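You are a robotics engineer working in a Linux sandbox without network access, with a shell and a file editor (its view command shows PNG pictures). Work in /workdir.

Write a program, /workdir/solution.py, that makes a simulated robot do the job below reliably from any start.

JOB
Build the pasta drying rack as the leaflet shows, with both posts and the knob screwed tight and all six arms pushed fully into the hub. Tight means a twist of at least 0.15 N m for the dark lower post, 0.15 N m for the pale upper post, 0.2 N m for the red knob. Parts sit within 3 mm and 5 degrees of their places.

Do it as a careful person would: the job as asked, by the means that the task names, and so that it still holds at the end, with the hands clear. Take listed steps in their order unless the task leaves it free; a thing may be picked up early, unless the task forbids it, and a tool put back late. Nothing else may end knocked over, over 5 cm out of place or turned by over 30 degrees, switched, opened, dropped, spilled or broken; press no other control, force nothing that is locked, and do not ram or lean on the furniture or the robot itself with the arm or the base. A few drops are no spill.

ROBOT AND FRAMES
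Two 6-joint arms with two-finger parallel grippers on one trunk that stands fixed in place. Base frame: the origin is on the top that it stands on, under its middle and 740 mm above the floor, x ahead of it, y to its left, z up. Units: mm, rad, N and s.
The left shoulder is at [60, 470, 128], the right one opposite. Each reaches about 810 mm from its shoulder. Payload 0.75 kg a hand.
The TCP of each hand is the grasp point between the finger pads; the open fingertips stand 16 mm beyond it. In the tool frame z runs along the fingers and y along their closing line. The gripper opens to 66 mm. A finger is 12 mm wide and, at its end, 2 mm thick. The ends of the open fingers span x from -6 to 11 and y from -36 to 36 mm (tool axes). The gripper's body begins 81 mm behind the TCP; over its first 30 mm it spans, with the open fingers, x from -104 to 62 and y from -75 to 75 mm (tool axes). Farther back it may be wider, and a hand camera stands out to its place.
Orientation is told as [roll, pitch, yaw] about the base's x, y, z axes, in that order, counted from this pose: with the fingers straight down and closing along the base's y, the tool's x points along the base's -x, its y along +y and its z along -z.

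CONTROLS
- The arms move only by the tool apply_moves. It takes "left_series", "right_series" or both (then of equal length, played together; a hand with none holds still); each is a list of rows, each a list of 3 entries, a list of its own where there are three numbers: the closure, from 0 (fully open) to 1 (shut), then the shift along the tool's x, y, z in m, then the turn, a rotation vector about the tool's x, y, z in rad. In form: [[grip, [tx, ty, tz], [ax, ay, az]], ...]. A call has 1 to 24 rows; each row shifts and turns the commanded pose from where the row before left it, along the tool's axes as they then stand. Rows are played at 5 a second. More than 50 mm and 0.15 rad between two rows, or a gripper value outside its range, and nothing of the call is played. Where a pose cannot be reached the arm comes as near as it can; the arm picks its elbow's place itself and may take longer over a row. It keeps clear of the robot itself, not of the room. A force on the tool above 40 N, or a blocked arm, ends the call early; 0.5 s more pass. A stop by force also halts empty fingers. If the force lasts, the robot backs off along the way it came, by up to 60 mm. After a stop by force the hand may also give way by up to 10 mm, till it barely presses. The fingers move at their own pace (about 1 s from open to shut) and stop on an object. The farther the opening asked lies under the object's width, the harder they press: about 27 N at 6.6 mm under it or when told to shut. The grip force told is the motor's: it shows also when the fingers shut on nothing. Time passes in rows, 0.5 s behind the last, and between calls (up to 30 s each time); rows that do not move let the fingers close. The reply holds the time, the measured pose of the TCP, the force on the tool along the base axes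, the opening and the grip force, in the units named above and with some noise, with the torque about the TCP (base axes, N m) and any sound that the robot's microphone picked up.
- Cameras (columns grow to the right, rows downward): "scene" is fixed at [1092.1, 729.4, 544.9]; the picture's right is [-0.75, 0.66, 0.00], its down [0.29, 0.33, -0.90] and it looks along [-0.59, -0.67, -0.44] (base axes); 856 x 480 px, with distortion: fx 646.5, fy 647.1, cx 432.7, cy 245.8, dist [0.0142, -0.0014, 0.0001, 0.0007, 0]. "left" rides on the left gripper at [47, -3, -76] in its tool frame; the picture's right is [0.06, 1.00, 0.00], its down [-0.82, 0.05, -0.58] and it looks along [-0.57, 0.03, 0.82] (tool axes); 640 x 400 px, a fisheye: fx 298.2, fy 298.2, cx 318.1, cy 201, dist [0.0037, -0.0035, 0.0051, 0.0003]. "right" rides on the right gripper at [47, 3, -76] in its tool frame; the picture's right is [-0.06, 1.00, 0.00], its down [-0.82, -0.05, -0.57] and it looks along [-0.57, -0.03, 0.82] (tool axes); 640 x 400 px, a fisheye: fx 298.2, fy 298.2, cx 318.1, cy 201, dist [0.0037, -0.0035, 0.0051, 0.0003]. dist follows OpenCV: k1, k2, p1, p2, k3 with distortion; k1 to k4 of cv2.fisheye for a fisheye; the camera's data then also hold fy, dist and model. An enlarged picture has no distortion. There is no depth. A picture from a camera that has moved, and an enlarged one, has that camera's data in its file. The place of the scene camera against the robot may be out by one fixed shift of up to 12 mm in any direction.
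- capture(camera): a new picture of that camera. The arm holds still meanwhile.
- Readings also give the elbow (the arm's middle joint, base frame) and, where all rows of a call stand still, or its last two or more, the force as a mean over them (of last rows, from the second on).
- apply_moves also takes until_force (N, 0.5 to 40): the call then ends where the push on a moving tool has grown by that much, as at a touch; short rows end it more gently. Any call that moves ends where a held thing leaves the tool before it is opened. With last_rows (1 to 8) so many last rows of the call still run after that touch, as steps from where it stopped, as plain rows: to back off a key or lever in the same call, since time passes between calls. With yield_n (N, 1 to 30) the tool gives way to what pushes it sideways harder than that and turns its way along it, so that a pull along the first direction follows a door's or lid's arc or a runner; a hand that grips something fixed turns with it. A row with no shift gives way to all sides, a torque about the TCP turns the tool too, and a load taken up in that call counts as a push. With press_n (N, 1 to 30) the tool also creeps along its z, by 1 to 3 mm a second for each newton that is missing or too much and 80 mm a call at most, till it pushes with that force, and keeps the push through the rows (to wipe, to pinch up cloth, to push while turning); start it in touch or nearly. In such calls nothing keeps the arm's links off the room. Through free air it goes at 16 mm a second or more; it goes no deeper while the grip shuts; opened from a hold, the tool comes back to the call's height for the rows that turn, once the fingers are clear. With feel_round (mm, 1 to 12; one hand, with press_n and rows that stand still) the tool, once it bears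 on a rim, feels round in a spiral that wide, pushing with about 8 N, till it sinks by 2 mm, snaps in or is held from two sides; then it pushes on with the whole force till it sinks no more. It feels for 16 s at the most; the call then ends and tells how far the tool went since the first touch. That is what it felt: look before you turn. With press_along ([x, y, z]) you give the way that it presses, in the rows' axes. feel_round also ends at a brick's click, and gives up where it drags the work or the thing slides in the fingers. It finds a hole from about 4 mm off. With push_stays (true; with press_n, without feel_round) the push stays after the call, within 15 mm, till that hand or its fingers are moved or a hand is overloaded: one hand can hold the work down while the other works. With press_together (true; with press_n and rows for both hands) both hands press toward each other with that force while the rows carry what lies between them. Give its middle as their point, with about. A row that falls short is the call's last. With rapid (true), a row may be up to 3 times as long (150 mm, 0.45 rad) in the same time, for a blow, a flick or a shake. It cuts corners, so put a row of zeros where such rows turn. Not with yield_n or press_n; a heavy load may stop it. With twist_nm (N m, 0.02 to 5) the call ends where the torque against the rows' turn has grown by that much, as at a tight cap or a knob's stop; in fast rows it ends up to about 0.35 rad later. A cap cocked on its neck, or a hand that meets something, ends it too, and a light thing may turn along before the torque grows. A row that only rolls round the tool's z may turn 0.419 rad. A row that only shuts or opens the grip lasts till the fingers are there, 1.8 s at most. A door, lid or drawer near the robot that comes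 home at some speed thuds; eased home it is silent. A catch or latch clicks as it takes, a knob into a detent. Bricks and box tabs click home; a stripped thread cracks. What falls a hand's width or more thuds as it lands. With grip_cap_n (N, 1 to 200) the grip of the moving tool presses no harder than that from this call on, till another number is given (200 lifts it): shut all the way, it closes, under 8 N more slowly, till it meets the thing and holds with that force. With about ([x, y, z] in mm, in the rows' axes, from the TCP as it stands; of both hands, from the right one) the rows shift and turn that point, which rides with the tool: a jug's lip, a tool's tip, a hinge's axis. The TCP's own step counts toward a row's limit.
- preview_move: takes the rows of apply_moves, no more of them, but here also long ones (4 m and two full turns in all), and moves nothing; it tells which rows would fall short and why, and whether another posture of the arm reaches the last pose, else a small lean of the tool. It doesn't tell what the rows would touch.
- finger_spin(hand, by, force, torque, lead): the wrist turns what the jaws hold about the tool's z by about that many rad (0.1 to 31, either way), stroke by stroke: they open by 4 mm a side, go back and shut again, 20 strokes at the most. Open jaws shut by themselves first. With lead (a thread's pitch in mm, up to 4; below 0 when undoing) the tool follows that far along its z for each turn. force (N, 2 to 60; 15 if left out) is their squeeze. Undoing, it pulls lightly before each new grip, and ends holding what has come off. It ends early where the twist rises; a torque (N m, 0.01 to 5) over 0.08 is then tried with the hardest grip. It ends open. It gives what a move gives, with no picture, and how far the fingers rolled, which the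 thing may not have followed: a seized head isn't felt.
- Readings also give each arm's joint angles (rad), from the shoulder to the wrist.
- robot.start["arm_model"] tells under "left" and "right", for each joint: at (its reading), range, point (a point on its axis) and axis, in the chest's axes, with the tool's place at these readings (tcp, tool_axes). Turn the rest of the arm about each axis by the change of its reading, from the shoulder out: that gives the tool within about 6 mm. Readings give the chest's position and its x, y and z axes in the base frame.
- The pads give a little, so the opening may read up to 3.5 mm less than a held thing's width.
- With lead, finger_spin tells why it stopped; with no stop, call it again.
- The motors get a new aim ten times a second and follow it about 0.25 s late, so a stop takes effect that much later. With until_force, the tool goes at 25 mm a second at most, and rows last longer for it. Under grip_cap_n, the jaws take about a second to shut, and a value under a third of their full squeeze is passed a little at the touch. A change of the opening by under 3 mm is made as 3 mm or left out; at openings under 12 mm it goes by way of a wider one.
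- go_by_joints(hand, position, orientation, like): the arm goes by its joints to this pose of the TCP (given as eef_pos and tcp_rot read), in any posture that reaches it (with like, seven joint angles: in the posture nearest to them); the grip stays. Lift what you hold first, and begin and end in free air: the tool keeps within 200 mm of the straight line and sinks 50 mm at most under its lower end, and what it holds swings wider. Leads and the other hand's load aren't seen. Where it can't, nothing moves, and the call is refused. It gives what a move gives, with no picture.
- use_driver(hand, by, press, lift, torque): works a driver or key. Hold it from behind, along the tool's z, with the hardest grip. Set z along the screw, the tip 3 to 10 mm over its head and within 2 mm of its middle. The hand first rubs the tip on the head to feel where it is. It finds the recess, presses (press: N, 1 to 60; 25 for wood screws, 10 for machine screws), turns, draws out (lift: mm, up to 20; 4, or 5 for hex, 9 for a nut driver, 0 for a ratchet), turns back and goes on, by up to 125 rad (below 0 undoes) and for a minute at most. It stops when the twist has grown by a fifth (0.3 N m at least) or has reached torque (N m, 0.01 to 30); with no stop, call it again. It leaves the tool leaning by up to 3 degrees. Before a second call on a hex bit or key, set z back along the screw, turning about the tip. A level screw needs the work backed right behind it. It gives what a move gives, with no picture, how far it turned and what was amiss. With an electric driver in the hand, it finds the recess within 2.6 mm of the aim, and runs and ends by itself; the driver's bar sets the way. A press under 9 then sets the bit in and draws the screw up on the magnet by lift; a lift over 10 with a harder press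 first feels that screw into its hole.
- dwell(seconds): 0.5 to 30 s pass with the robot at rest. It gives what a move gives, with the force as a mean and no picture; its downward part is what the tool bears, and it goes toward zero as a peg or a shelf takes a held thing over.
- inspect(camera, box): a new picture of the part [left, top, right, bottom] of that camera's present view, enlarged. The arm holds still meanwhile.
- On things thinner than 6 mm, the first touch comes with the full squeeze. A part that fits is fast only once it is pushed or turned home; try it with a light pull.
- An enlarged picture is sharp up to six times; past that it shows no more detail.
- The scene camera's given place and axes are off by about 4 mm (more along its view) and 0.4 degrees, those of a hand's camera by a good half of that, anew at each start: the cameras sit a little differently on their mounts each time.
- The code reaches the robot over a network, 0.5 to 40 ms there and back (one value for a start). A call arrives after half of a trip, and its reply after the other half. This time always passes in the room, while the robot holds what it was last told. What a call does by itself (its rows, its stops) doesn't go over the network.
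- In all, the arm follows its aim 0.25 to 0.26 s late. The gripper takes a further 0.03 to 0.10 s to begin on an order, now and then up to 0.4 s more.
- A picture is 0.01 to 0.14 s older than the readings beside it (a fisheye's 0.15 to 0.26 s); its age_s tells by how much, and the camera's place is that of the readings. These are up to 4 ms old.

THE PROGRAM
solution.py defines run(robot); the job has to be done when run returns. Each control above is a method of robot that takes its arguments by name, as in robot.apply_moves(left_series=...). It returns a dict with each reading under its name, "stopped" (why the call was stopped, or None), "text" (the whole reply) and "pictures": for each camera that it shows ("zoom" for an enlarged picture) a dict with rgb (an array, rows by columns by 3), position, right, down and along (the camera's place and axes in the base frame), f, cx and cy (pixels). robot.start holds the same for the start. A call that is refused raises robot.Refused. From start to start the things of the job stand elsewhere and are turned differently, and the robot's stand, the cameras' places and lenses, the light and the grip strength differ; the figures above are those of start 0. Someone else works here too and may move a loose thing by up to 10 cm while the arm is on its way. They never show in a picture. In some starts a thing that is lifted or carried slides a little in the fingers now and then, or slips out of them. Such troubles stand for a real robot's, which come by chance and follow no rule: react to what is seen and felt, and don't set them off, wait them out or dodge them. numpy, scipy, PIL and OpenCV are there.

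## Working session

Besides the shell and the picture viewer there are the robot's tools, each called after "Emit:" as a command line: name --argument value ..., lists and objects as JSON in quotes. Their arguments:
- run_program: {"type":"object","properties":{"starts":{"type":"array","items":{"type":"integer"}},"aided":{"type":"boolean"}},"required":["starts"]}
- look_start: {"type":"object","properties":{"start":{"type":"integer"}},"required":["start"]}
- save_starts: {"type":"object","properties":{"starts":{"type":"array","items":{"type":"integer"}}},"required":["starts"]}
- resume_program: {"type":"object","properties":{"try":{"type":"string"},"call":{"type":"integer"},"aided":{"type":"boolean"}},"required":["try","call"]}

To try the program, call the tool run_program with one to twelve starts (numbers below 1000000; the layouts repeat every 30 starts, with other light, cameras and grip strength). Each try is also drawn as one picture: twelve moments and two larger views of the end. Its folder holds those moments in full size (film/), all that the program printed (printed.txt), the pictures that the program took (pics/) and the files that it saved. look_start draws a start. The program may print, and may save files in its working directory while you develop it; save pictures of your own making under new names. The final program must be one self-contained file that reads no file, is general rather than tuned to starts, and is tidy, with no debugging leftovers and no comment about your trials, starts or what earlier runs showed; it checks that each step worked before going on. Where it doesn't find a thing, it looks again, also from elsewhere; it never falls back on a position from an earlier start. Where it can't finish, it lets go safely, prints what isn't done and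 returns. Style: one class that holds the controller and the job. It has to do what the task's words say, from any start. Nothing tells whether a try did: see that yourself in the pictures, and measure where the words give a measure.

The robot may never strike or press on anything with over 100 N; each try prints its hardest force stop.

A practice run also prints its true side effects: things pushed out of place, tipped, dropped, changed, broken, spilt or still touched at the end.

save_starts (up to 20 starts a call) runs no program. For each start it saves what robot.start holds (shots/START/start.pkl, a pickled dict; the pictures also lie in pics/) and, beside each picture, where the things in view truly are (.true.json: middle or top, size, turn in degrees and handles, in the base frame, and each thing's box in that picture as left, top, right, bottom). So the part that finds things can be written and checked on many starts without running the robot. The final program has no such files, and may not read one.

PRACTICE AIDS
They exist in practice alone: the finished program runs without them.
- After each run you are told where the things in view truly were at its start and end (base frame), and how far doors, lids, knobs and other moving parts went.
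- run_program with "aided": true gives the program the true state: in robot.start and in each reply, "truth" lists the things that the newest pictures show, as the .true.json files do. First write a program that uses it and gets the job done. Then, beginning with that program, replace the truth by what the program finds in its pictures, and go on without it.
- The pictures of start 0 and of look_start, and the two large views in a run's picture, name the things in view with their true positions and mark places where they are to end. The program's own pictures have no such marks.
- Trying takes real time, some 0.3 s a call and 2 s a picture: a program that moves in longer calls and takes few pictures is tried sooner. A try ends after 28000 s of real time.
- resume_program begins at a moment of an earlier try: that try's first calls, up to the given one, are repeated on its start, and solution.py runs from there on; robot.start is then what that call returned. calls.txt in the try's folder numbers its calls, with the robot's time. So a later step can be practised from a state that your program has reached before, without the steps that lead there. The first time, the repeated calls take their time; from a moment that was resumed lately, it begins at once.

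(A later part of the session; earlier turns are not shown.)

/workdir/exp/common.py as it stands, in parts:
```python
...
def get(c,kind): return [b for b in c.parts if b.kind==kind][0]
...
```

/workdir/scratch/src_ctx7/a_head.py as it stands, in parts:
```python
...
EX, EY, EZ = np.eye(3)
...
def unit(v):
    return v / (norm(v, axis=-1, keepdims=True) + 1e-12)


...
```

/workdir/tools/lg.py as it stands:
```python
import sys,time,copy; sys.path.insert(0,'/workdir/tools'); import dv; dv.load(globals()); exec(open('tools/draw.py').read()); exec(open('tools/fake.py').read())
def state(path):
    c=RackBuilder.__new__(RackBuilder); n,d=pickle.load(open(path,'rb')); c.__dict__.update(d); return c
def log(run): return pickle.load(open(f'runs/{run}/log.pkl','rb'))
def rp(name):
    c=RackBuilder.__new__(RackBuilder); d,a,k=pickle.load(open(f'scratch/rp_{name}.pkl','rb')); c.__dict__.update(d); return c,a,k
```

```bash
cd /workdir && for s in 5 9 11 17; do echo "== $s"; grep -E "^\[[0-9]+\] try left|CAUGHT.* left" runs/026_start$s/log.txt | cut -c1-100 | head -14; done; echo == 0;  grep -E "^\[(79|80)[0-9]\] (try left|CAUGHT)" runs/026_start0/log.txt; echo; sed -n '/^\[55[4-9]\] CAUGHT/,/^\[644\] TROUBLE/p' runs/026_start2/log.txt | grep -E "^\[" | cut -c1-230 | head -40
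```

```text
== 5
[594] try left 5 5 roll -39 [0.35 0.08 4.22] [402.31  76.88 214.6 ]
[597] try left 5 13.50 roll -39 [-0.05  0.29  6.77] [402.56  75.68 214.71]
[597] CAUGHT left 5 az 83 twist -39 rho 39
== 9
[531] try left 5 5 roll -39 [0.22 0.27 4.69] [363.79  -3.35 215.43]
[534] try left 5 13.50 roll -39 [-0.25  0.23 12.52] [363.89  -2.99 215.45]
[546] try left 5 7 roll -12 [-0.03 -0.1  12.29] [362.14  -0.2  215.84]
[546] CAUGHT LATE left 5 twist -66
== 11
[894] try left 2 5 roll -39 [ 0.52 -0.16  5.17] [431.13  38.67 215.36]
[897] try left 2 13.50 roll -39 [ 0.24 -0.05 13.01] [431.12  38.55 215.43]
[912] try left 2 7 roll -12 [ 0.25 -0.46  9.05] [430.36  38.3  215.26]
[915] try left 2 3.50 roll -12 [0.38 0.28 4.22] [430.47  38.21 215.2 ]
[918] try left 2 13.50 roll -12 [ 0.32 -0.17 14.97] [430.76  38.44 215.27]
[922] try left 2 7 roll -39 [-0.77 -0.28  7.84] [430.85  38.73 215.41]
[925] try left 2 3.50 roll -39 [-0.57  0.21  5.19] [430.74  38.48 215.46]
[928] try left 2 13.50 roll -39 [-0.52 -0.29 16.26] [430.75  38.21 215.38]
[941] try left 2 7 roll -12 [ 0.15  0.14 15.41] [428.36  41.02 215.86]
[941] CAUGHT LATE left 2 twist -120
== 17
[547] try left 0 5 roll -39 [-0.01  0.49  2.29] [436.69   1.88 214.15]
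[563] try left 0 5 roll -39 [-0.06  0.25  3.85] [436.78   1.55 214.3 ]
[566] try left 0 13.50 roll -39 [ 0.19  0.1  12.04] [437.18   1.35 214.38]
[584] try left 0 7 roll -24 [0.28 0.27 8.08] [436.21   2.54 214.09]
[587] try left 0 3.50 roll -24 [-0.31  0.37  5.86] [436.42   2.4  214.09]
[590] try left 0 13.50 roll -24 [-0.42  0.04 12.25] [436.59   2.03 214.16]
[603] try left 0 7 roll -21 [-0.07  0.32 12.8 ] [435.83   3.65 214.1 ]
[603] CAUGHT LATE left 0 twist -93
== 0
[799] try left 0 5 roll 0 [-0.37  0.06  3.4 ] [421.24  -6.04 215.45]
[802] try left 0 13.50 roll 0 [-0.32  0.03 10.91] [421.62  -5.79 215.5 ]
[806] try left 0 7 roll -27 [-0.18  0.19 13.67] [419.94  -3.82 215.87]
[806] CAUGHT LATE left 0 twist -27

[554] CAUGHT right 2 az -103 twist 0 rho -0
[559]   look 0.6s pale+[[54/56]/[69/69]] hub+[[407/472]/[245/247]] knob+[[167/195]/[116/127]] arm+[[88/89]/[122/122]] tool 0.1 0.5
[565]   look 1.0s pale+[[66/69]/[68/68]/[77/77]] hub+[[247/250]/[238/276]/[243/248]] knob+[[70/76]/[52/61]/[111/125]] arm+[[195/197]/[0/0]/[150/150]] arm+[[0/0]/[195/195]/[125/125]] tool 0.6 0.9
[573]   look 0.9s pale+[[0/0]/[0/0]/[77/77]] hub+[[33/51]/[48/62]/[238/245]] knob+[[52/54]/[34/53]/[111/126]] arm+[[66/76]/[0/0]/[145/145]] arm+[[0/0]/[7/62]/[125/125]] tool 0.3 0.3
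[573] WATCH 6 hub [412.2  44.8 214.9] yaw 76.8 depth [3.1 7.4] off80 [-0.   0.8] [ 1.2 -1.4] F [5.6, 10.6] |F| [11, 17]
[578]   look 0.9s pale+[[0/0]/[0/0]/[74/75]] hub+[[51/66]/[31/46]/[240/247]] knob+[[51/59]/[34/59]/[111/124]] arm+[[20/72]/[0/0]/[138/140]] arm+[[0/0]/[12/63]/[122/122]] tool 0.1 0.5
[578] WATCH 12 hub [412.2  44.3 214.9] yaw 77.0 depth [ 7.  10.2] off80 [0.3 0.7] [ 0.3 -0.1] F [10.3, 11.6] |F| [11, 17]
[583]   look 1.0s pale+[[6/33]/[0/0]/[75/75]] hub+[[46/64]/[66/92]/[238/247]] knob+[[46/58]/[45/54]/[114/127]] arm+[[16/50]/[0/0]/[130/131]] arm+[[0/0]/[19/63]/[110/115]] tool 0.1 0.3
[583] WATCH 18 hub [412.4  45.5 215.1] yaw 77.1 depth [ 7.  10.5] off80 [ 3.  -0.7] [-1.8  1.6] F [16.1, 18.9] |F| [16, 31]
[588]   look 2.4s pale+[[7/44]/[0/0]/[74/77]] hub+[[41/57]/[50/70]/[234/243]] knob+[[47/53]/[35/46]/[112/126]] arm+[[14/26]/[0/0]/[120/121]] arm+[[0/0]/[6/63]/[107/109]] tool 0.3 0.6
[588] WATCH 24 hub [412.9  49.8 215.8] yaw 77.1 depth [ 5.9 12.7] off80 [ 4.  -0.3] [-2.6 -1.4] F [20.3, 24.1] |F| [20, 38]
[598]   look 1.3s pale+[[84/97]/[77/98]/[77/77]] hub+[[253/260]/[266/302]/[238/242]] knob+[[76/81]/[75/88]/[102/124]] arm+[[137/153]/[0/0]/[8/117]] arm+[[0/0]/[129/137]/[16/101]] tool 0.6 1.0
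[598] TROUBLE fit_pair the hub or a wooden arm at it is not seen where it should be Traceback (most recent call last):
[603]   look 0.5s pale+[[74/75]] hub+[[244/247]] knob+[[108/125]] arm+[[161/164]] tool 0.1 0.4
[604]   look 0.5s pale+[[69/69]] hub+[[239/242]] knob+[[108/122]] arm+[[116/116]] tool 0.0 0.0
[609]   look 1.1s pale+[[83/85]/[79/79]/[71/71]] hub+[[276/284]/[251/271]/[241/245]] knob+[[81/85]/[55/69]/[116/128]] arm+[[181/181]/[0/0]/[129/130]] arm+[[0/0]/[183/184]/[113/113]] tool 0.3 0.8
[619]   look 0.9s pale+[[0/0]/[0/0]/[72/72]] hub+[[49/69]/[42/61]/[241/252]] knob+[[51/61]/[37/49]/[111/125]] arm+[[17/60]/[0/0]/[134/135]] arm+[[0/0]/[7/62]/[108/108]] tool 0.3 0.7
[619] WATCH 6 hub [412.6  44.1 215. ] yaw 76.8 depth [23.  10.7] off80 [-1.5  1.9] [-1.8 -1.1] F [6.2, 7.4] |F| [7, 20]
[624]   look 0.9s pale+[[5/7]/[0/0]/[72/72]] hub+[[32/54]/[56/70]/[244/248]] knob+[[53/62]/[31/48]/[108/125]] arm+[[85/118]/[0/0]/[134/137]] arm+[[0/0]/[6/61]/[108/108]] tool 0.3 0.4
[624] WATCH 12 hub [412.9  44.8 215. ] yaw 77.1 depth [27.1 10.8] off80 [-2.4  1.5] [-2.4 -0. ] F [12.3, 14.4] |F| [12, 12]
[629]   look 0.9s pale+[[9/11]/[0/0]/[70/71]] hub+[[35/55]/[50/71]/[240/245]] knob+[[50/57]/[39/50]/[108/122]] arm+[[88/119]/[0/0]/[132/134]] arm+[[0/0]/[8/66]/[106/107]] tool 0.4 0.3
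[629] WATCH 18 hub [412.8  45.5 215.1] yaw 77.4 depth [24.4 10.6] off80 [-2.5  1.3] [-2.4  0. ] F [17.5, 20.8] |F| [17, 20]
[634]   look 0.9s pale+[[0/0]/[0/0]/[70/71]] hub+[[41/62]/[52/70]/[241/245]] knob+[[49/59]/[37/51]/[110/123]] arm+[[45/57]/[0/0]/[129/130]] arm+[[0/0]/[5/63]/[108/110]] tool 0.1 0.1
[634] WATCH 24 hub [412.8  46.1 215.1] yaw 77.3 depth [25.3 11.1] off80 [-0.5  0.6] [-2.3 -0. ] F [22.2, 26.8] |F| [22, 35]
[644]   look 1.1s pale+[[80/101]/[78/79]/[71/71]] hub+[[272/275]/[285/299]/[240/249]] knob+[[76/82]/[73/86]/[106/124]] arm+[[115/120]/[0/0]/[20/119]] arm+[[0/0]/[183/187]/[115/115]] tool 0.6 0.5
[644] TROUBLE fit_pair the hub or a wooden arm at it is not seen where it should be 
```

View /workdir/runs/026_start2/look_0598.jpg

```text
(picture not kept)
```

```bash
cd /workdir && sed -n 75,272p src/d_fit.py
```

```text
    rows, t = np.zeros((len(points), len(belief.covariance))), np.eye(4)
    for item in links:
        t = t @ item.at
        if item.belief is belief:
            twist = np.hstack([directions, np.cross(points - t[:3, 3], directions)])
            if item.arm:
                rows[:, item.index] = np.tile(twist @ jacobian(item.arm, item.arm.q + item.errors[:6]), 2)
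            else:
                rows[:, item.index] = (twist.reshape(-1, 2, 3) @ t[:3, :3]).reshape(-1, 6)
    return rows


def spread(belief, links, others, point, directions=np.eye(3)):
    """The largest standard deviation (mm) of a point on one chain of links against another chain."""
    points = np.tile(point, (len(directions), 1))
    rows = sensitivity(belief, links, points, directions) - sensitivity(belief, others, points, directions)
    return float(np.sqrt(max(np.linalg.eigvalsh(rows @ belief.covariance @ rows.T)[-1], 0.0)))


# ---------------------------------------------------------------- fitting outlines to pictures

def visible_outline(view, body, bodies, spacing=5.0):
    camera = chained(view.links)
    eye = camera[:3, 3]
    if unit(middle(body) - eye) @ camera[:3, 2] < 0.1:
        return None
    scale = view.focal[0] / max(norm(middle(body) - eye), 40.0)
    edge = outline(body.kind, apply(inv(body.at), eye), max(spacing / scale, bound(body.kind) / 45))
    world = apply(body.at, edge.point)
    pixel = project(view, camera, world)
    keep = in_picture(view, pixel, 4) & (unit(world - eye) @ camera[:3, 2] > 0.3)
    bodies = [] if body.kind == "finger" else bodies
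    keep[keep] = ~hidden(world[keep], eye, bodies)
    if keep.sum() < 6:
        return None
    world, pixel = world[keep], pixel[keep]
    along, out = (project(view, camera, world + 0.05 * d[keep] @ body.at[:3, :3].T) - pixel
                  for d in (edge.tangent, edge.outward))
    along = unit(along)
    normal = np.column_stack([along[:, 1], -along[:, 0]])
    normal *= np.where((normal * out).sum(1) < 0, -1, 1)[:, None]
    beside = world + unit(edge.outward[keep]) @ body.at[:3, :3].T * 1.2
    backed = hidden(eye + (beside - eye) * 3, eye, [b for b in bodies if COLOUR_OF[b.kind] == COLOUR_OF[body.kind]])
    return Record(view=view, body=body, point=edge.point[keep], pixel=pixel, along=along, normal=normal, scale=scale,
                  rim=edge.rim[keep] & ~backed, material=edge.material[keep], share=keep.mean())


def material_chance(view, materials, pixels):
    result = np.full(pixels.shape[:-1], 0.5, np.float32)
    for name in set(materials) - {"steel"}:
        result[materials == name] = sample(view.chance[name], pixels[materials == name])
    return result


def pixel_rows(belief, seen, normal):
    """The outline's pixels as the belief now has them, and how far each unknown moves them along the normals."""
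    camera = chained(seen.view.links)
    world = apply(chained(seen.body.links), seen.point)
    local = apply(inv(camera), world)
    pixel = to_pixels(seen.view, local)
    slope = np.column_stack([((to_pixels(seen.view, local + 0.01 * e) - pixel) * normal).sum(1) / 0.01
                             for e in np.eye(3)]) @ camera[:3, :3].T
    return pixel, sensitivity(belief, seen.body.links, world, slope) - sensitivity(belief, seen.view.links, world, slope)


def thinned(seen, count):
    """At most about count points of an outline's rim, with the rarer directions favoured."""
    use = np.flatnonzero(seen.rim & (seen.material != "steel"))
    if len(use) > count:
        crowd = (np.abs(seen.normal[use] @ seen.normal[use].T) > 0.9).sum(1) ** -0.5
        use = use[np.unique(np.searchsorted(np.cumsum(crowd), (np.arange(count) + 0.5) / count * crowd.sum()))]
    return Record(view=seen.view, body=seen.body, scale=seen.scale, point=seen.point[use], normal=seen.normal[use],
                  material=seen.material[use])


def search(belief, group):
    """Tries many states of the belief, along the few directions in which it leaves the outlines of one view most in
    doubt, for the one that best lays them on their colours. Returns that as rough matches, and how good it is."""
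    group = [seen for seen in (thinned(seen, max(24, 110 // len(group))) for seen in group) if len(seen.point) >= 6]
    if not group:
        return [], 0.0
    parts = [[pixel_rows(belief, seen, axis) for axis in np.eye(2)] for seen in group]
    pixel = np.vstack([across[0] for across, _ in parts])
    rows = np.vstack([np.stack([across[1], down[1]], 1) for across, down in parts]).reshape(2 * len(pixel), -1)
    sizes, modes = np.linalg.eigh(rows @ belief.covariance @ rows.T)
    modes = (modes[:, -5:] * np.sqrt(np.maximum(sizes[-5:], 0))).T.reshape(5, -1, 2)
    doubt = np.sqrt((modes ** 2).sum((0, 2)).mean())
    if doubt < 1.5:
        return [], 0.0
    normal, material = (np.concatenate([getattr(seen, name) for seen in group]) for name in ("normal", "material"))
    thickness = np.concatenate([np.full(len(seen.point), THICKNESS[seen.body.kind] * seen.scale) for seen in group])
    chance = np.random.default_rng(0)
    tried = np.zeros((1, 5))
    for width, count in ((1.4, int(np.clip(12 * doubt ** 2, 200, 2500))), (0.4, 400), (0.15, 250), (0.05, 150)):
        tried = np.vstack([tried, tried[np.arange(count) % len(tried)] + chance.normal(0, width, (count, 5))])
        at = pixel[:, None] + np.tensordot(tried, modes, 1).swapaxes(0, 1)
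        depth = (normal * np.clip(np.minimum(0.5 * width * doubt, thickness), 1.5, None)[:, None])[:, None]
        gain = material_chance(group[0].view, material, at - depth) - material_chance(group[0].view, material, at + depth)
        score = gain.mean(0) - 0.003 * (tried ** 2).sum(1)
        tried = tried[np.argsort(-score)[:max(2, int(12 * width))]]
    targets = np.split(pixel + np.tensordot(tried[0], modes, 1), np.cumsum([len(seen.point) for seen in group])[:-1])
    matches = []
    for seen, target in zip(group, targets):
        noise = np.hypot(1.5, 0.12 * doubt)
        matches += [Record(view=seen.view, body=seen.body, point=seen.point, target=target, slack=4 * doubt + 6,
                           normal=np.tile(axis, (len(target), 1)), weight=np.full(len(target), 2 / len(pixel) / noise ** 2))
                    for axis in np.eye(2)]
    return (matches if score.max() > 0.1 else []), float(score.max())


def find_edges(seen, span):
    """For each outline point the offset along its normal to the likeliest edge, and how sure that is."""
    steps = np.arange(-span - 4, span + 4.01, 0.5)
    line = seen.pixel[:, None] + seen.normal[:, None] * steps[:, None]
    tones = sum(sample(seen.view.tones, line + seen.along[:, None] * k) for k in (-1.5, 0, 1.5)) / 3
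    own = material_chance(seen.view, seen.material, line)
    slope = norm(tones[:, 9:-7] - tones[:, 7:-9], axis=2)
    within, beyond = ((own[:, a:a + slope.shape[1]] + own[:, b:b + slope.shape[1]]) / 2 for a, b in ((1, 4), (12, 15)))
    covered, glare = (sample(image, line[:, 3:3 + slope.shape[1]]) * (seen.body.kind != "finger")
                      for image in (seen.view.chance["black"], seen.view.glare))
    within = np.maximum(within, 0.4 * glare * (seen.material == "pale")[:, None])
    beyond = np.where(seen.rim[:, None], 1 - 0.6 * beyond, 0.3 + 0.7 * beyond)
    offsets = steps[8:-8]
    quality = slope ** 2 / (slope ** 2 + 0.035 ** 2) * np.minimum(0.15 + 1.5 * within, 1) * beyond * (1 - 0.8 * covered)
    quality[:, 1:-1] *= (slope[:, 1:-1] >= slope[:, 2:]) & (slope[:, 1:-1] >= slope[:, :-2])
    quality[:, [0, -1]] = 0
    pick = np.clip((quality * slope ** 0.3 * np.exp(-(offsets / span) ** 2)).argmax(1), 1, len(offsets) - 2)
    rows = np.arange(len(pick))
    left, mid, right = (slope[rows, pick + k] for k in (-1, 0, 1))
    refined = np.clip(0.25 * (right - left) / np.maximum(2 * mid - left - right, 1e-6), -0.25, 0.25)
    return offsets[pick] + refined, quality[rows, pick] * np.where(seen.material == "steel", 0.5, 1.0)


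def solve(belief, prior, drift, matches, rounds=3):
    """Moves the links so that outline points meet their edges (robust Gauss-Newton); returns their drift."""
    for _ in range(rounds):
        information, pull = np.zeros_like(prior[1]), np.zeros(len(drift))
        for seen in matches:
            pixel, rows = pixel_rows(belief, seen, seen.normal)
            miss = ((seen.target - pixel) * seen.normal).sum(1)
            weight = seen.weight / (1 + (miss / seen.slack) ** 2) ** 2
            information += rows.T @ (rows * weight[:, None])
            pull += rows.T @ (weight * miss)
        posterior = np.linalg.solve(np.eye(len(drift)) + prior[1] @ information, prior[1])
        drift = posterior @ (pull + information @ drift)
        restore(belief, prior, drift)
        belief.covariance = (posterior + posterior.T) / 2
    return drift


def fit(belief, views, bodies, others=(), spans=(3.0, 1.6, 0.8, 0.4, 0.0)):
    """Updates the belief from the bodies' outlines in the views. Each body gets its support: how many of its
    outline's points were found, and how many lay open to view. The others only hide things."""
    everything = list(bodies) + [b for b in others if b not in bodies]

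    def outlines():
        for body in everything:
            body.at = chained(body.links)
        found = (visible_outline(view, body, everything) for view in views for body in bodies)
        return [seen for seen in found if seen is not None]

    prior, drift, rough = snapshot(belief), np.zeros(len(belief.covariance)), []
    for together in (True, False, False) if len(bodies) > 1 else (False, False):
        found = outlines()
        groups = [[seen for seen in found if seen.view is view] for view in views] if together else [[s] for s in found]
        fresh = [match for group in groups if group for match in search(belief, group)[0]]
        rough = [old for old in rough if not any(m.view is old.view and m.body is old.body for m in fresh)] + fresh
        if fresh:
            drift = solve(belief, prior, drift, rough)
        for item in (body.links[-1] for body in bodies if together and body.links[-1].belief is belief):
            belief.covariance[item.index, item.index] += prior[1][item.index, item.index]
    for level, span in enumerate(spans):
        matches = outlines()
        for seen in matches:
            reach = np.ceil(min(max(span * seen.scale, 1 + len(spans) - level), 16.0))
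            seen.offset, seen.quality = find_edges(seen, reach)
            seen.target = seen.pixel + seen.normal * seen.offset[:, None]
            noise = np.hypot(0.3, ROUGHNESS.get(seen.body.kind, 0.1) * seen.scale) + 0.25 * (reach - 2)
            seen.slack = max(0.8 * reach, 2.5 * noise)
            seen.weight = seen.quality * min(1.0, 30 / len(seen.pixel)) / noise ** 2
        drift = solve(belief, prior, drift, matches)
    for body in everything:
        body.at = chained(body.links)
    for body in bodies:
        body.support = np.zeros((len(views), 2))
    for seen in matches:
        pixel = project(seen.view, chained(seen.view.links), apply(seen.body.at, seen.point))
        miss = ((seen.target - pixel) * seen.normal).sum(1)
        good = (seen.quality > 0.3) & (np.abs(miss) < max(1.3, (0.3 + ROUGHNESS.get(seen.body.kind, 0.1)) * seen.scale))
        open_to_view = (sample(seen.view.chance["black"], pixel - 3 * seen.normal) < 0.5) | (seen.body.kind == "finger")
        index = [view is seen.view for view in views].index(True)
        seen.body.support[index] = good.sum(), ((open_to_view & seen.rim & (seen.material != "steel")) | good).sum()


def confirmed(body):
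    """Whether at least one view of the last fit bore the body out."""
    good, shown = body.support.T
    return bool(((good >= 14) & (good > 0.6 * shown)).any())
```

```bash
cd /workdir && ls runs/026_start2/pics | tail -4; cat > scratch/push.py <<'EOF'
exec(open('tools/lg.py').read())
np.set_printoptions(precision=1,suppress=True,linewidth=220)
run,a,b=sys.argv[1],int(sys.argv[2]),int(sys.argv[3]); L=log(run); p0=None
for d in L[a-1:b]:
    if d['call']!='apply_moves': continue
    P=[np.array(d[k+'_eef_pos']) for k in ('left','right')]
    if p0 is None: p0=P; w=unit((P[0]-P[1])*[1,1,0]); A=np.array([w,np.cross(EZ,w),EZ])
    print(d['n'],*[('%s p'%k[0],A@(P[i]-p0[i]),'F',A@np.array(d.get(k+'_mean force',d[k+'_ft_force'])),'lead',np.degrees(d['lead'][i][:5])) for i,k in enumerate(('left','right'))][0],'|',*[('%s p'%k[0],A@(P[i]-p0[i]),'F',A@np.array(d.get(k+'_mean force',d[k+'_ft_force'])),'lead',np.degrees(d['lead'][i][:5])) for i,k in enumerate(('left','right'))][1])
EOF
python3 scratch/push.py 026_start2 566 595; grep -h "WATCH" runs/026_start16/log.txt | head -12 | cut -c1-150; python3 scratch/push.py 026_start16 566 594
```

```text
835_zoom.json
835_zoom.png
836_zoom.json
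836_zoom.png
566 l p [0. 0. 0.] F [0.1 0.  0.4] lead [-0.5 -1.2 -0.  -0.1 -0.2] | r p [0. 0. 0.] F [-2.3  0.5 -1.8] lead [-0.1 -1.1 -0.   0.1 -0.3]
567 l p [-0.3 -0.5  2. ] F [ -3.3 -12.7   4.3] lead [-0.5 -1.3 -0.  -0.1 -0.3] | r p [0.1 0.  0.1] F [-2.  -0.2 -1.6] lead [-0.1 -1.1 -0.   0.1 -0.3]
568 l p [-0.1 -0.2  1.5] F [-1.9 -9.4  3.5] lead [-0.5 -1.2 -0.  -0.1 -0.1] | r p [17.9 -0.8  2.4] F [-3.   1.  -1.8] lead [-0.1 -1.1 -0.   0.1 -0.3]
569 l p [0.4 0.7 2.6] F [ 6.7 11.2 -6. ] lead [-0.5 -1.3 -0.1 -0.   0.1] | r p [18.4  1.6  3.6] F [-8.3  0.7 -4.1] lead [ 0.1 -1.5  0.   0.2 -0.3]
570 l p [0.2 0.6 2.6] F [ 7.3  6.7 -3.4] lead [-0.6 -1.3 -0.1  0.   0.1] | r p [18.5  2.4  4.4] F [-15.    2.7  -6.9] lead [ 0.1 -1.7  0.   0.3 -0.3]
574 l p [-0.1  0.4  3.3] F [10.6 12.1 -6. ] lead [-0.6 -1.4 -0.1 -0.   0.1] | r p [19.2  2.8  6.2] F [-15.    2.4  -5.8] lead [ 0.1 -1.9  0.1  0.4 -0.4]
575 l p [-0.3 -0.8  3.8] F [ 9.1 -4.6  4.3] lead [-0.6 -1.5  0.1 -0.  -0.1] | r p [21.7  2.9  7.7] F [-15.7   2.4  -5.6] lead [ 0.1 -2.1  0.1  0.5 -0.6]
579 l p [-0.8 -0.5  3.4] F [11.7 -2.9  2.6] lead [-0.6 -1.6  0.2 -0.  -0.1] | r p [26.1  3.9 14. ] F [-20.6   4.7  -6.4] lead [ 0.1 -2.1  0.   0.4 -0.4]
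580 l p [-0.9 -0.6  2.8] F [15.5 -2.2  0.7] lead [-0.6 -1.8  0.3  0.  -0.1] | r p [28.2  1.1 15.7] F [-29.9   6.5  -7.1] lead [ 0.1 -1.8 -0.1  0.3 -0.2]
584 l p [-3.   0.3  2.9] F [14.9 -5.9  3.7] lead [-0.6 -1.9  0.4  0.  -0.2] | r p [32.2  2.5 13.7] F [-31.    6.8  -7.5] lead [ 0.2 -1.5 -0.   0.3 -0.1]
585 l p [-6.7  1.6  2.9] F [20.1 -0.6 -0.9] lead [-0.7 -1.9  0.5  0.1 -0.2] | r p [36.1  2.3 12.1] F [-36.8   7.3  -6.9] lead [ 0.2 -1.3 -0.1  0.3  0.2]
589 l p [-5.5  1.   2.7] F [16.6  0.8 -0.2] lead [-0.7 -2.   0.4  0.3 -0.2] | r p [36.8  0.2 10.5] F [-34.    7.2  -6.7] lead [ 0.3 -1.1 -0.2  0.2  0.4]
590 l p [-5.7  0.8  2.8] F [10.6  2.8 -3.2] lead [-0.7 -2.   0.3  0.3 -0.2] | r p [36.4  0.7  9.5] F [-20.9   2.8  -2.8] lead [ 0.3 -1.1  0.   0.4  0.3]
591 l p [-5.2  0.7  2.8] F [ 5.8  4.  -3.6] lead [-0.7 -2.   0.3  0.2 -0.2] | r p [36.6  1.9  9.6] F [-3.6 -3.1  5.8] lead [ 0.3 -1.3  0.2  0.6  0.1]
592 l p [-5.8  1.3  3.1] F [ 0.6  1.7 -2.3] lead [-0.5 -1.2 -0.  -0.1 -0.1] | r p [35.9  1.2  9.1] F [-7.   2.4 -3.3] lead [-0.1 -1.2  0.1  0.2 -0.5]
593 l p [9.4 2.3 1.2] F [ -3.7 -11.3   4.8] lead [-0.5 -1.2 -0.  -0.1 -0.1] | r p [21.7  1.5  8.5] F [ 6.3 -4.1  1.9] lead [-0.1 -1.2  0.1  0.2 -0.5]
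594 l p [9.1 2.  1.3] F [ -3.4 -11.1   4.8] lead [-0.5 -1.3  0.   0.  -0.3] | r p [21.7  1.5  8.6] F [ 6.  -3.9  1.4] lead [-0.2 -1.2  0.1  0.2 -0.3]
595 l p [9.3 2.1 1.2] F [ -2.7 -10.5   4.2] lead [-0.5 -1.3  0.   0.  -0.3] | r p [22.2  1.5  8.6] F [ 0.1  0.5 -0.6] lead [-0.2 -1.2  0.1  0.2 -0.3]
[573] WATCH 6 hub [439.3  22.1 214.7] yaw 77.3 depth [9.3 4.3] off80 [-3.4 -1.8] [0.1 0.5] F [6.2, 8.1] |F| [11, 22]
[578] WATCH 12 hub [439.3  22.2 214.7] yaw 77.7 depth [10.   6.6] off80 [-4. -2.] [-2.2  0.5] F [10.9, 14.3] |F| [15, 15]
[583] WATCH 18 hub [439.1  24.6 215.2] yaw 77.3 depth [15.8  8. ] off80 [-2.9 -1.5] [-2.1 -0.3] F [14.0, 17.3] |F| [14, 22]
[588] WATCH 24 hub [438.9  22.2 214.6] yaw 77.4 depth [21.3  9. ] off80 [-2.2  0.9] [-3.9 -0.1] F [19.7, 21.2] |F| [21, 32]
[596] WATCH pushed hub [439.2  21.8 214.6] yaw 77.4 depth [18.3 18. ] off80 [-0.4  2.3] [0.1 1.8] F [-0.4, -0.9] |F| [3, 6]
[615] WATCH straighten hub [442.6  19.6 214.6] yaw 43.6 depth [17.6 17.3] off80 [-3.1  3.2] [-3.1  0.8] F [1.2, -9.5] |F| [2, 10]
[619] WATCH straighten hub [442.7  19.8 214.7] yaw 44.0 depth [17.6 17.3] off80 [-1.5 -1.4] [-3.   0.6] F [-1.1, 5.3] |F| [4, 13]
[623] WATCH straighten hub [443.   19.7 214.7] yaw 44.0 depth [17.7 17.5] off80 [-0.2 -1.6] [-2.1 -0.1] F [-0.6, 3.4] |F| [2, 16]
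[627] WATCH straighten hub [442.9  19.6 214.7] yaw 44.0 depth [17.6 17.4] off80 [ 0.4 -0.4] [-1.6 -0.3] F [0.3, 5.8] |F| [4, 13]
[631] WATCH straighten hub [443.1  19.2 214.7] yaw 44.0 depth [17.7 17.4] off80 [ 0.4 -0.2] [-1.  -0.4] F [-0.3, 8.3] |F| [4, 9]
[635] WATCH straighten hub [442.9  19.3 214.7] yaw 44.0 depth [17.6 17.4] off80 [0.6 0.5] [0.1 0.2] F [-0.4, 5.8] |F| [7, 4]
[643] WATCH let go hub [442.8  19.6 214.5] yaw 44.1 depth [17.6 17.5] off80 [-0.3  1.5] [0.4 0.7] F [-0.3, -3.8] |F| [16, 3]
566 l p [0. 0. 0.] F [2.  2.  0.1] lead [-0.8  0.3 -1.5  1.1  1. ] | r p [0. 0. 0.] F [-2.6  0.8 -0.3] lead [ 0.2 -0.9 -0.5  0.  -0. ]
567 l p [ 0.  -0.2 -0.1] F [ 2.3 -0.9  2.3] lead [-0.8  0.2 -1.4  0.9  0.9] | r p [17.7  0.   0.8] F [-7.8  4.7 -5.2] lead [ 0.2 -0.9 -0.5  0.  -0. ]
568 l p [ 0.  -0.2 -0.2] F [ 1.2 -1.6  1.1] lead [-0.8  0.2 -1.4  0.9  0.9] | r p [18.8 -0.4  1.9] F [-1.8  1.  -2.5] lead [ 0.2 -0.9 -0.6  0.1 -0.1]
569 l p [ 0.2  0.5 -2.6] F [ 2.2 -8.5  5. ] lead [-0.8 -0.1 -1.   0.8  0.8] | r p [19.5 -0.8  4.8] F [-14.1   7.6  -6.5] lead [ 0.2 -1.  -0.9  0.3  0.1]
570 l p [ 0.1  0.8 -3.1] F [ 4.1 -9.7  3.9] lead [-0.7 -0.4 -0.8  0.6  0.8] | r p [19.7 -1.8  5.7] F [-19.2   8.3  -7.5] lead [ 0.2 -1.  -0.9  0.3  0.1]
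574 l p [ 0.3  1.1 -3.3] F [  6.8 -10.    2.6] lead [-0.7 -0.8 -0.7  0.5  0.9] | r p [19.8 -2.4  6.2] F [-17.8   4.9  -3.2] lead [ 0.2 -1.  -0.8  0.5  0.1]
575 l p [ 0.2  1.6 -3.6] F [  8.3 -11.9   2.2] lead [-0.7 -1.1 -0.6  0.3  0.9] | r p [20.2 -4.4  6.4] F [-15.3   0.4   1.1] lead [ 0.2 -1.1 -0.6  0.6 -0.1]
579 l p [-0.6  1.9 -3.1] F [ 10.4 -13.4   1.9] lead [-0.7 -1.4 -0.6  0.2  0.9] | r p [21.  -4.7  5.8] F [-12.4  -3.9   4.8] lead [ 0.2 -1.2 -0.3  0.9 -0. ]
580 l p [-3.7  3.5 -2.9] F [13.  -4.3 -4.6] lead [-0.7 -1.6 -0.6  0.2  0.9] | r p [22.7 -2.8  6.3] F [-21.6   3.1  -3.6] lead [ 0.3 -1.3 -0.2  1.   0.2]
584 l p [-8.   5.  -0.6] F [16.4 -1.7 -5.4] lead [-0.7 -1.8 -0.8  0.3  0.9] | r p [24.5 -0.3  6.1] F [-23.1   1.1  -0.9] lead [ 0.4 -1.2 -0.3  1.   0.3]
585 l p [-11.7   5.    3.1] F [20.   1.6 -6.1] lead [-0.8 -1.8 -1.1  0.6  0.9] | r p [28.8  1.7  4.5] F [-30.9   6.9  -7. ] lead [ 0.5 -1.1 -0.4  0.8  0.5]
589 l p [-10.8   2.8   5.3] F [25.7  5.6 -6.6] lead [-0.8 -1.7 -1.3  0.8  0.9] | r p [31.8 -2.1  5.1] F [-37.6   8.5  -8.5] lead [ 0.5 -0.8 -0.8  0.6  0.8]
590 l p [-11.1   3.1  10.2] F [ 4.4  9.3 -6.6] lead [-0.8  0.2 -1.4  0.9  0.9] | r p [31.9 -2.1  6.1] F [-6.4  2.5 -7.8] lead [ 0.2 -0.9 -0.7  0.2 -0.1]
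591 l p [-0.6  3.7 11. ] F [-1.7 -5.3  0.2] lead [-0.8  0.2 -1.4  0.9  0.9] | r p [18.9 -0.3 15.8] F [ 9.7 -7.3  6. ] lead [ 0.2 -0.9 -0.7  0.2 -0.1]
592 l p [-0.5  3.8 11.3] F [-0.5 -0.5 -2.6] lead [-0.4 -0.1 -0.9  0.6  0.5] | r p [18.8 -0.3 15.7] F [10.  -7.   5.3] lead [ 0.1 -0.6 -0.4  0.1  0. ]
593 l p [-0.3  4.  11.6] F [-0.7 -1.  -2.7] lead [-0.4 -0.1 -0.9  0.6  0.5] | r p [18.8 -0.2 15.8] F [ 4.8 -2.9  1.1] lead [ 0.1 -0.6 -0.4  0.1  0. ]
```

```bash
cd /workdir; ls; wc -l src/*
```

```text
exp
pics
runs
scratch
shots
solution.py
src
start0
tools
    87 src/a_head.py
   252 src/b_shapes.py
   100 src/c_views.py
   272 src/d_fit.py
   126 src/e_arm.py
    89 src/f_grasps.py
   102 src/g_find.py
   312 src/k_robot.py
   153 src/l_look.py
   254 src/n_handle.py
   239 src/p_rack.py
   316 src/q_spokes.py
    42 src/r_job.py
  2344 total
```

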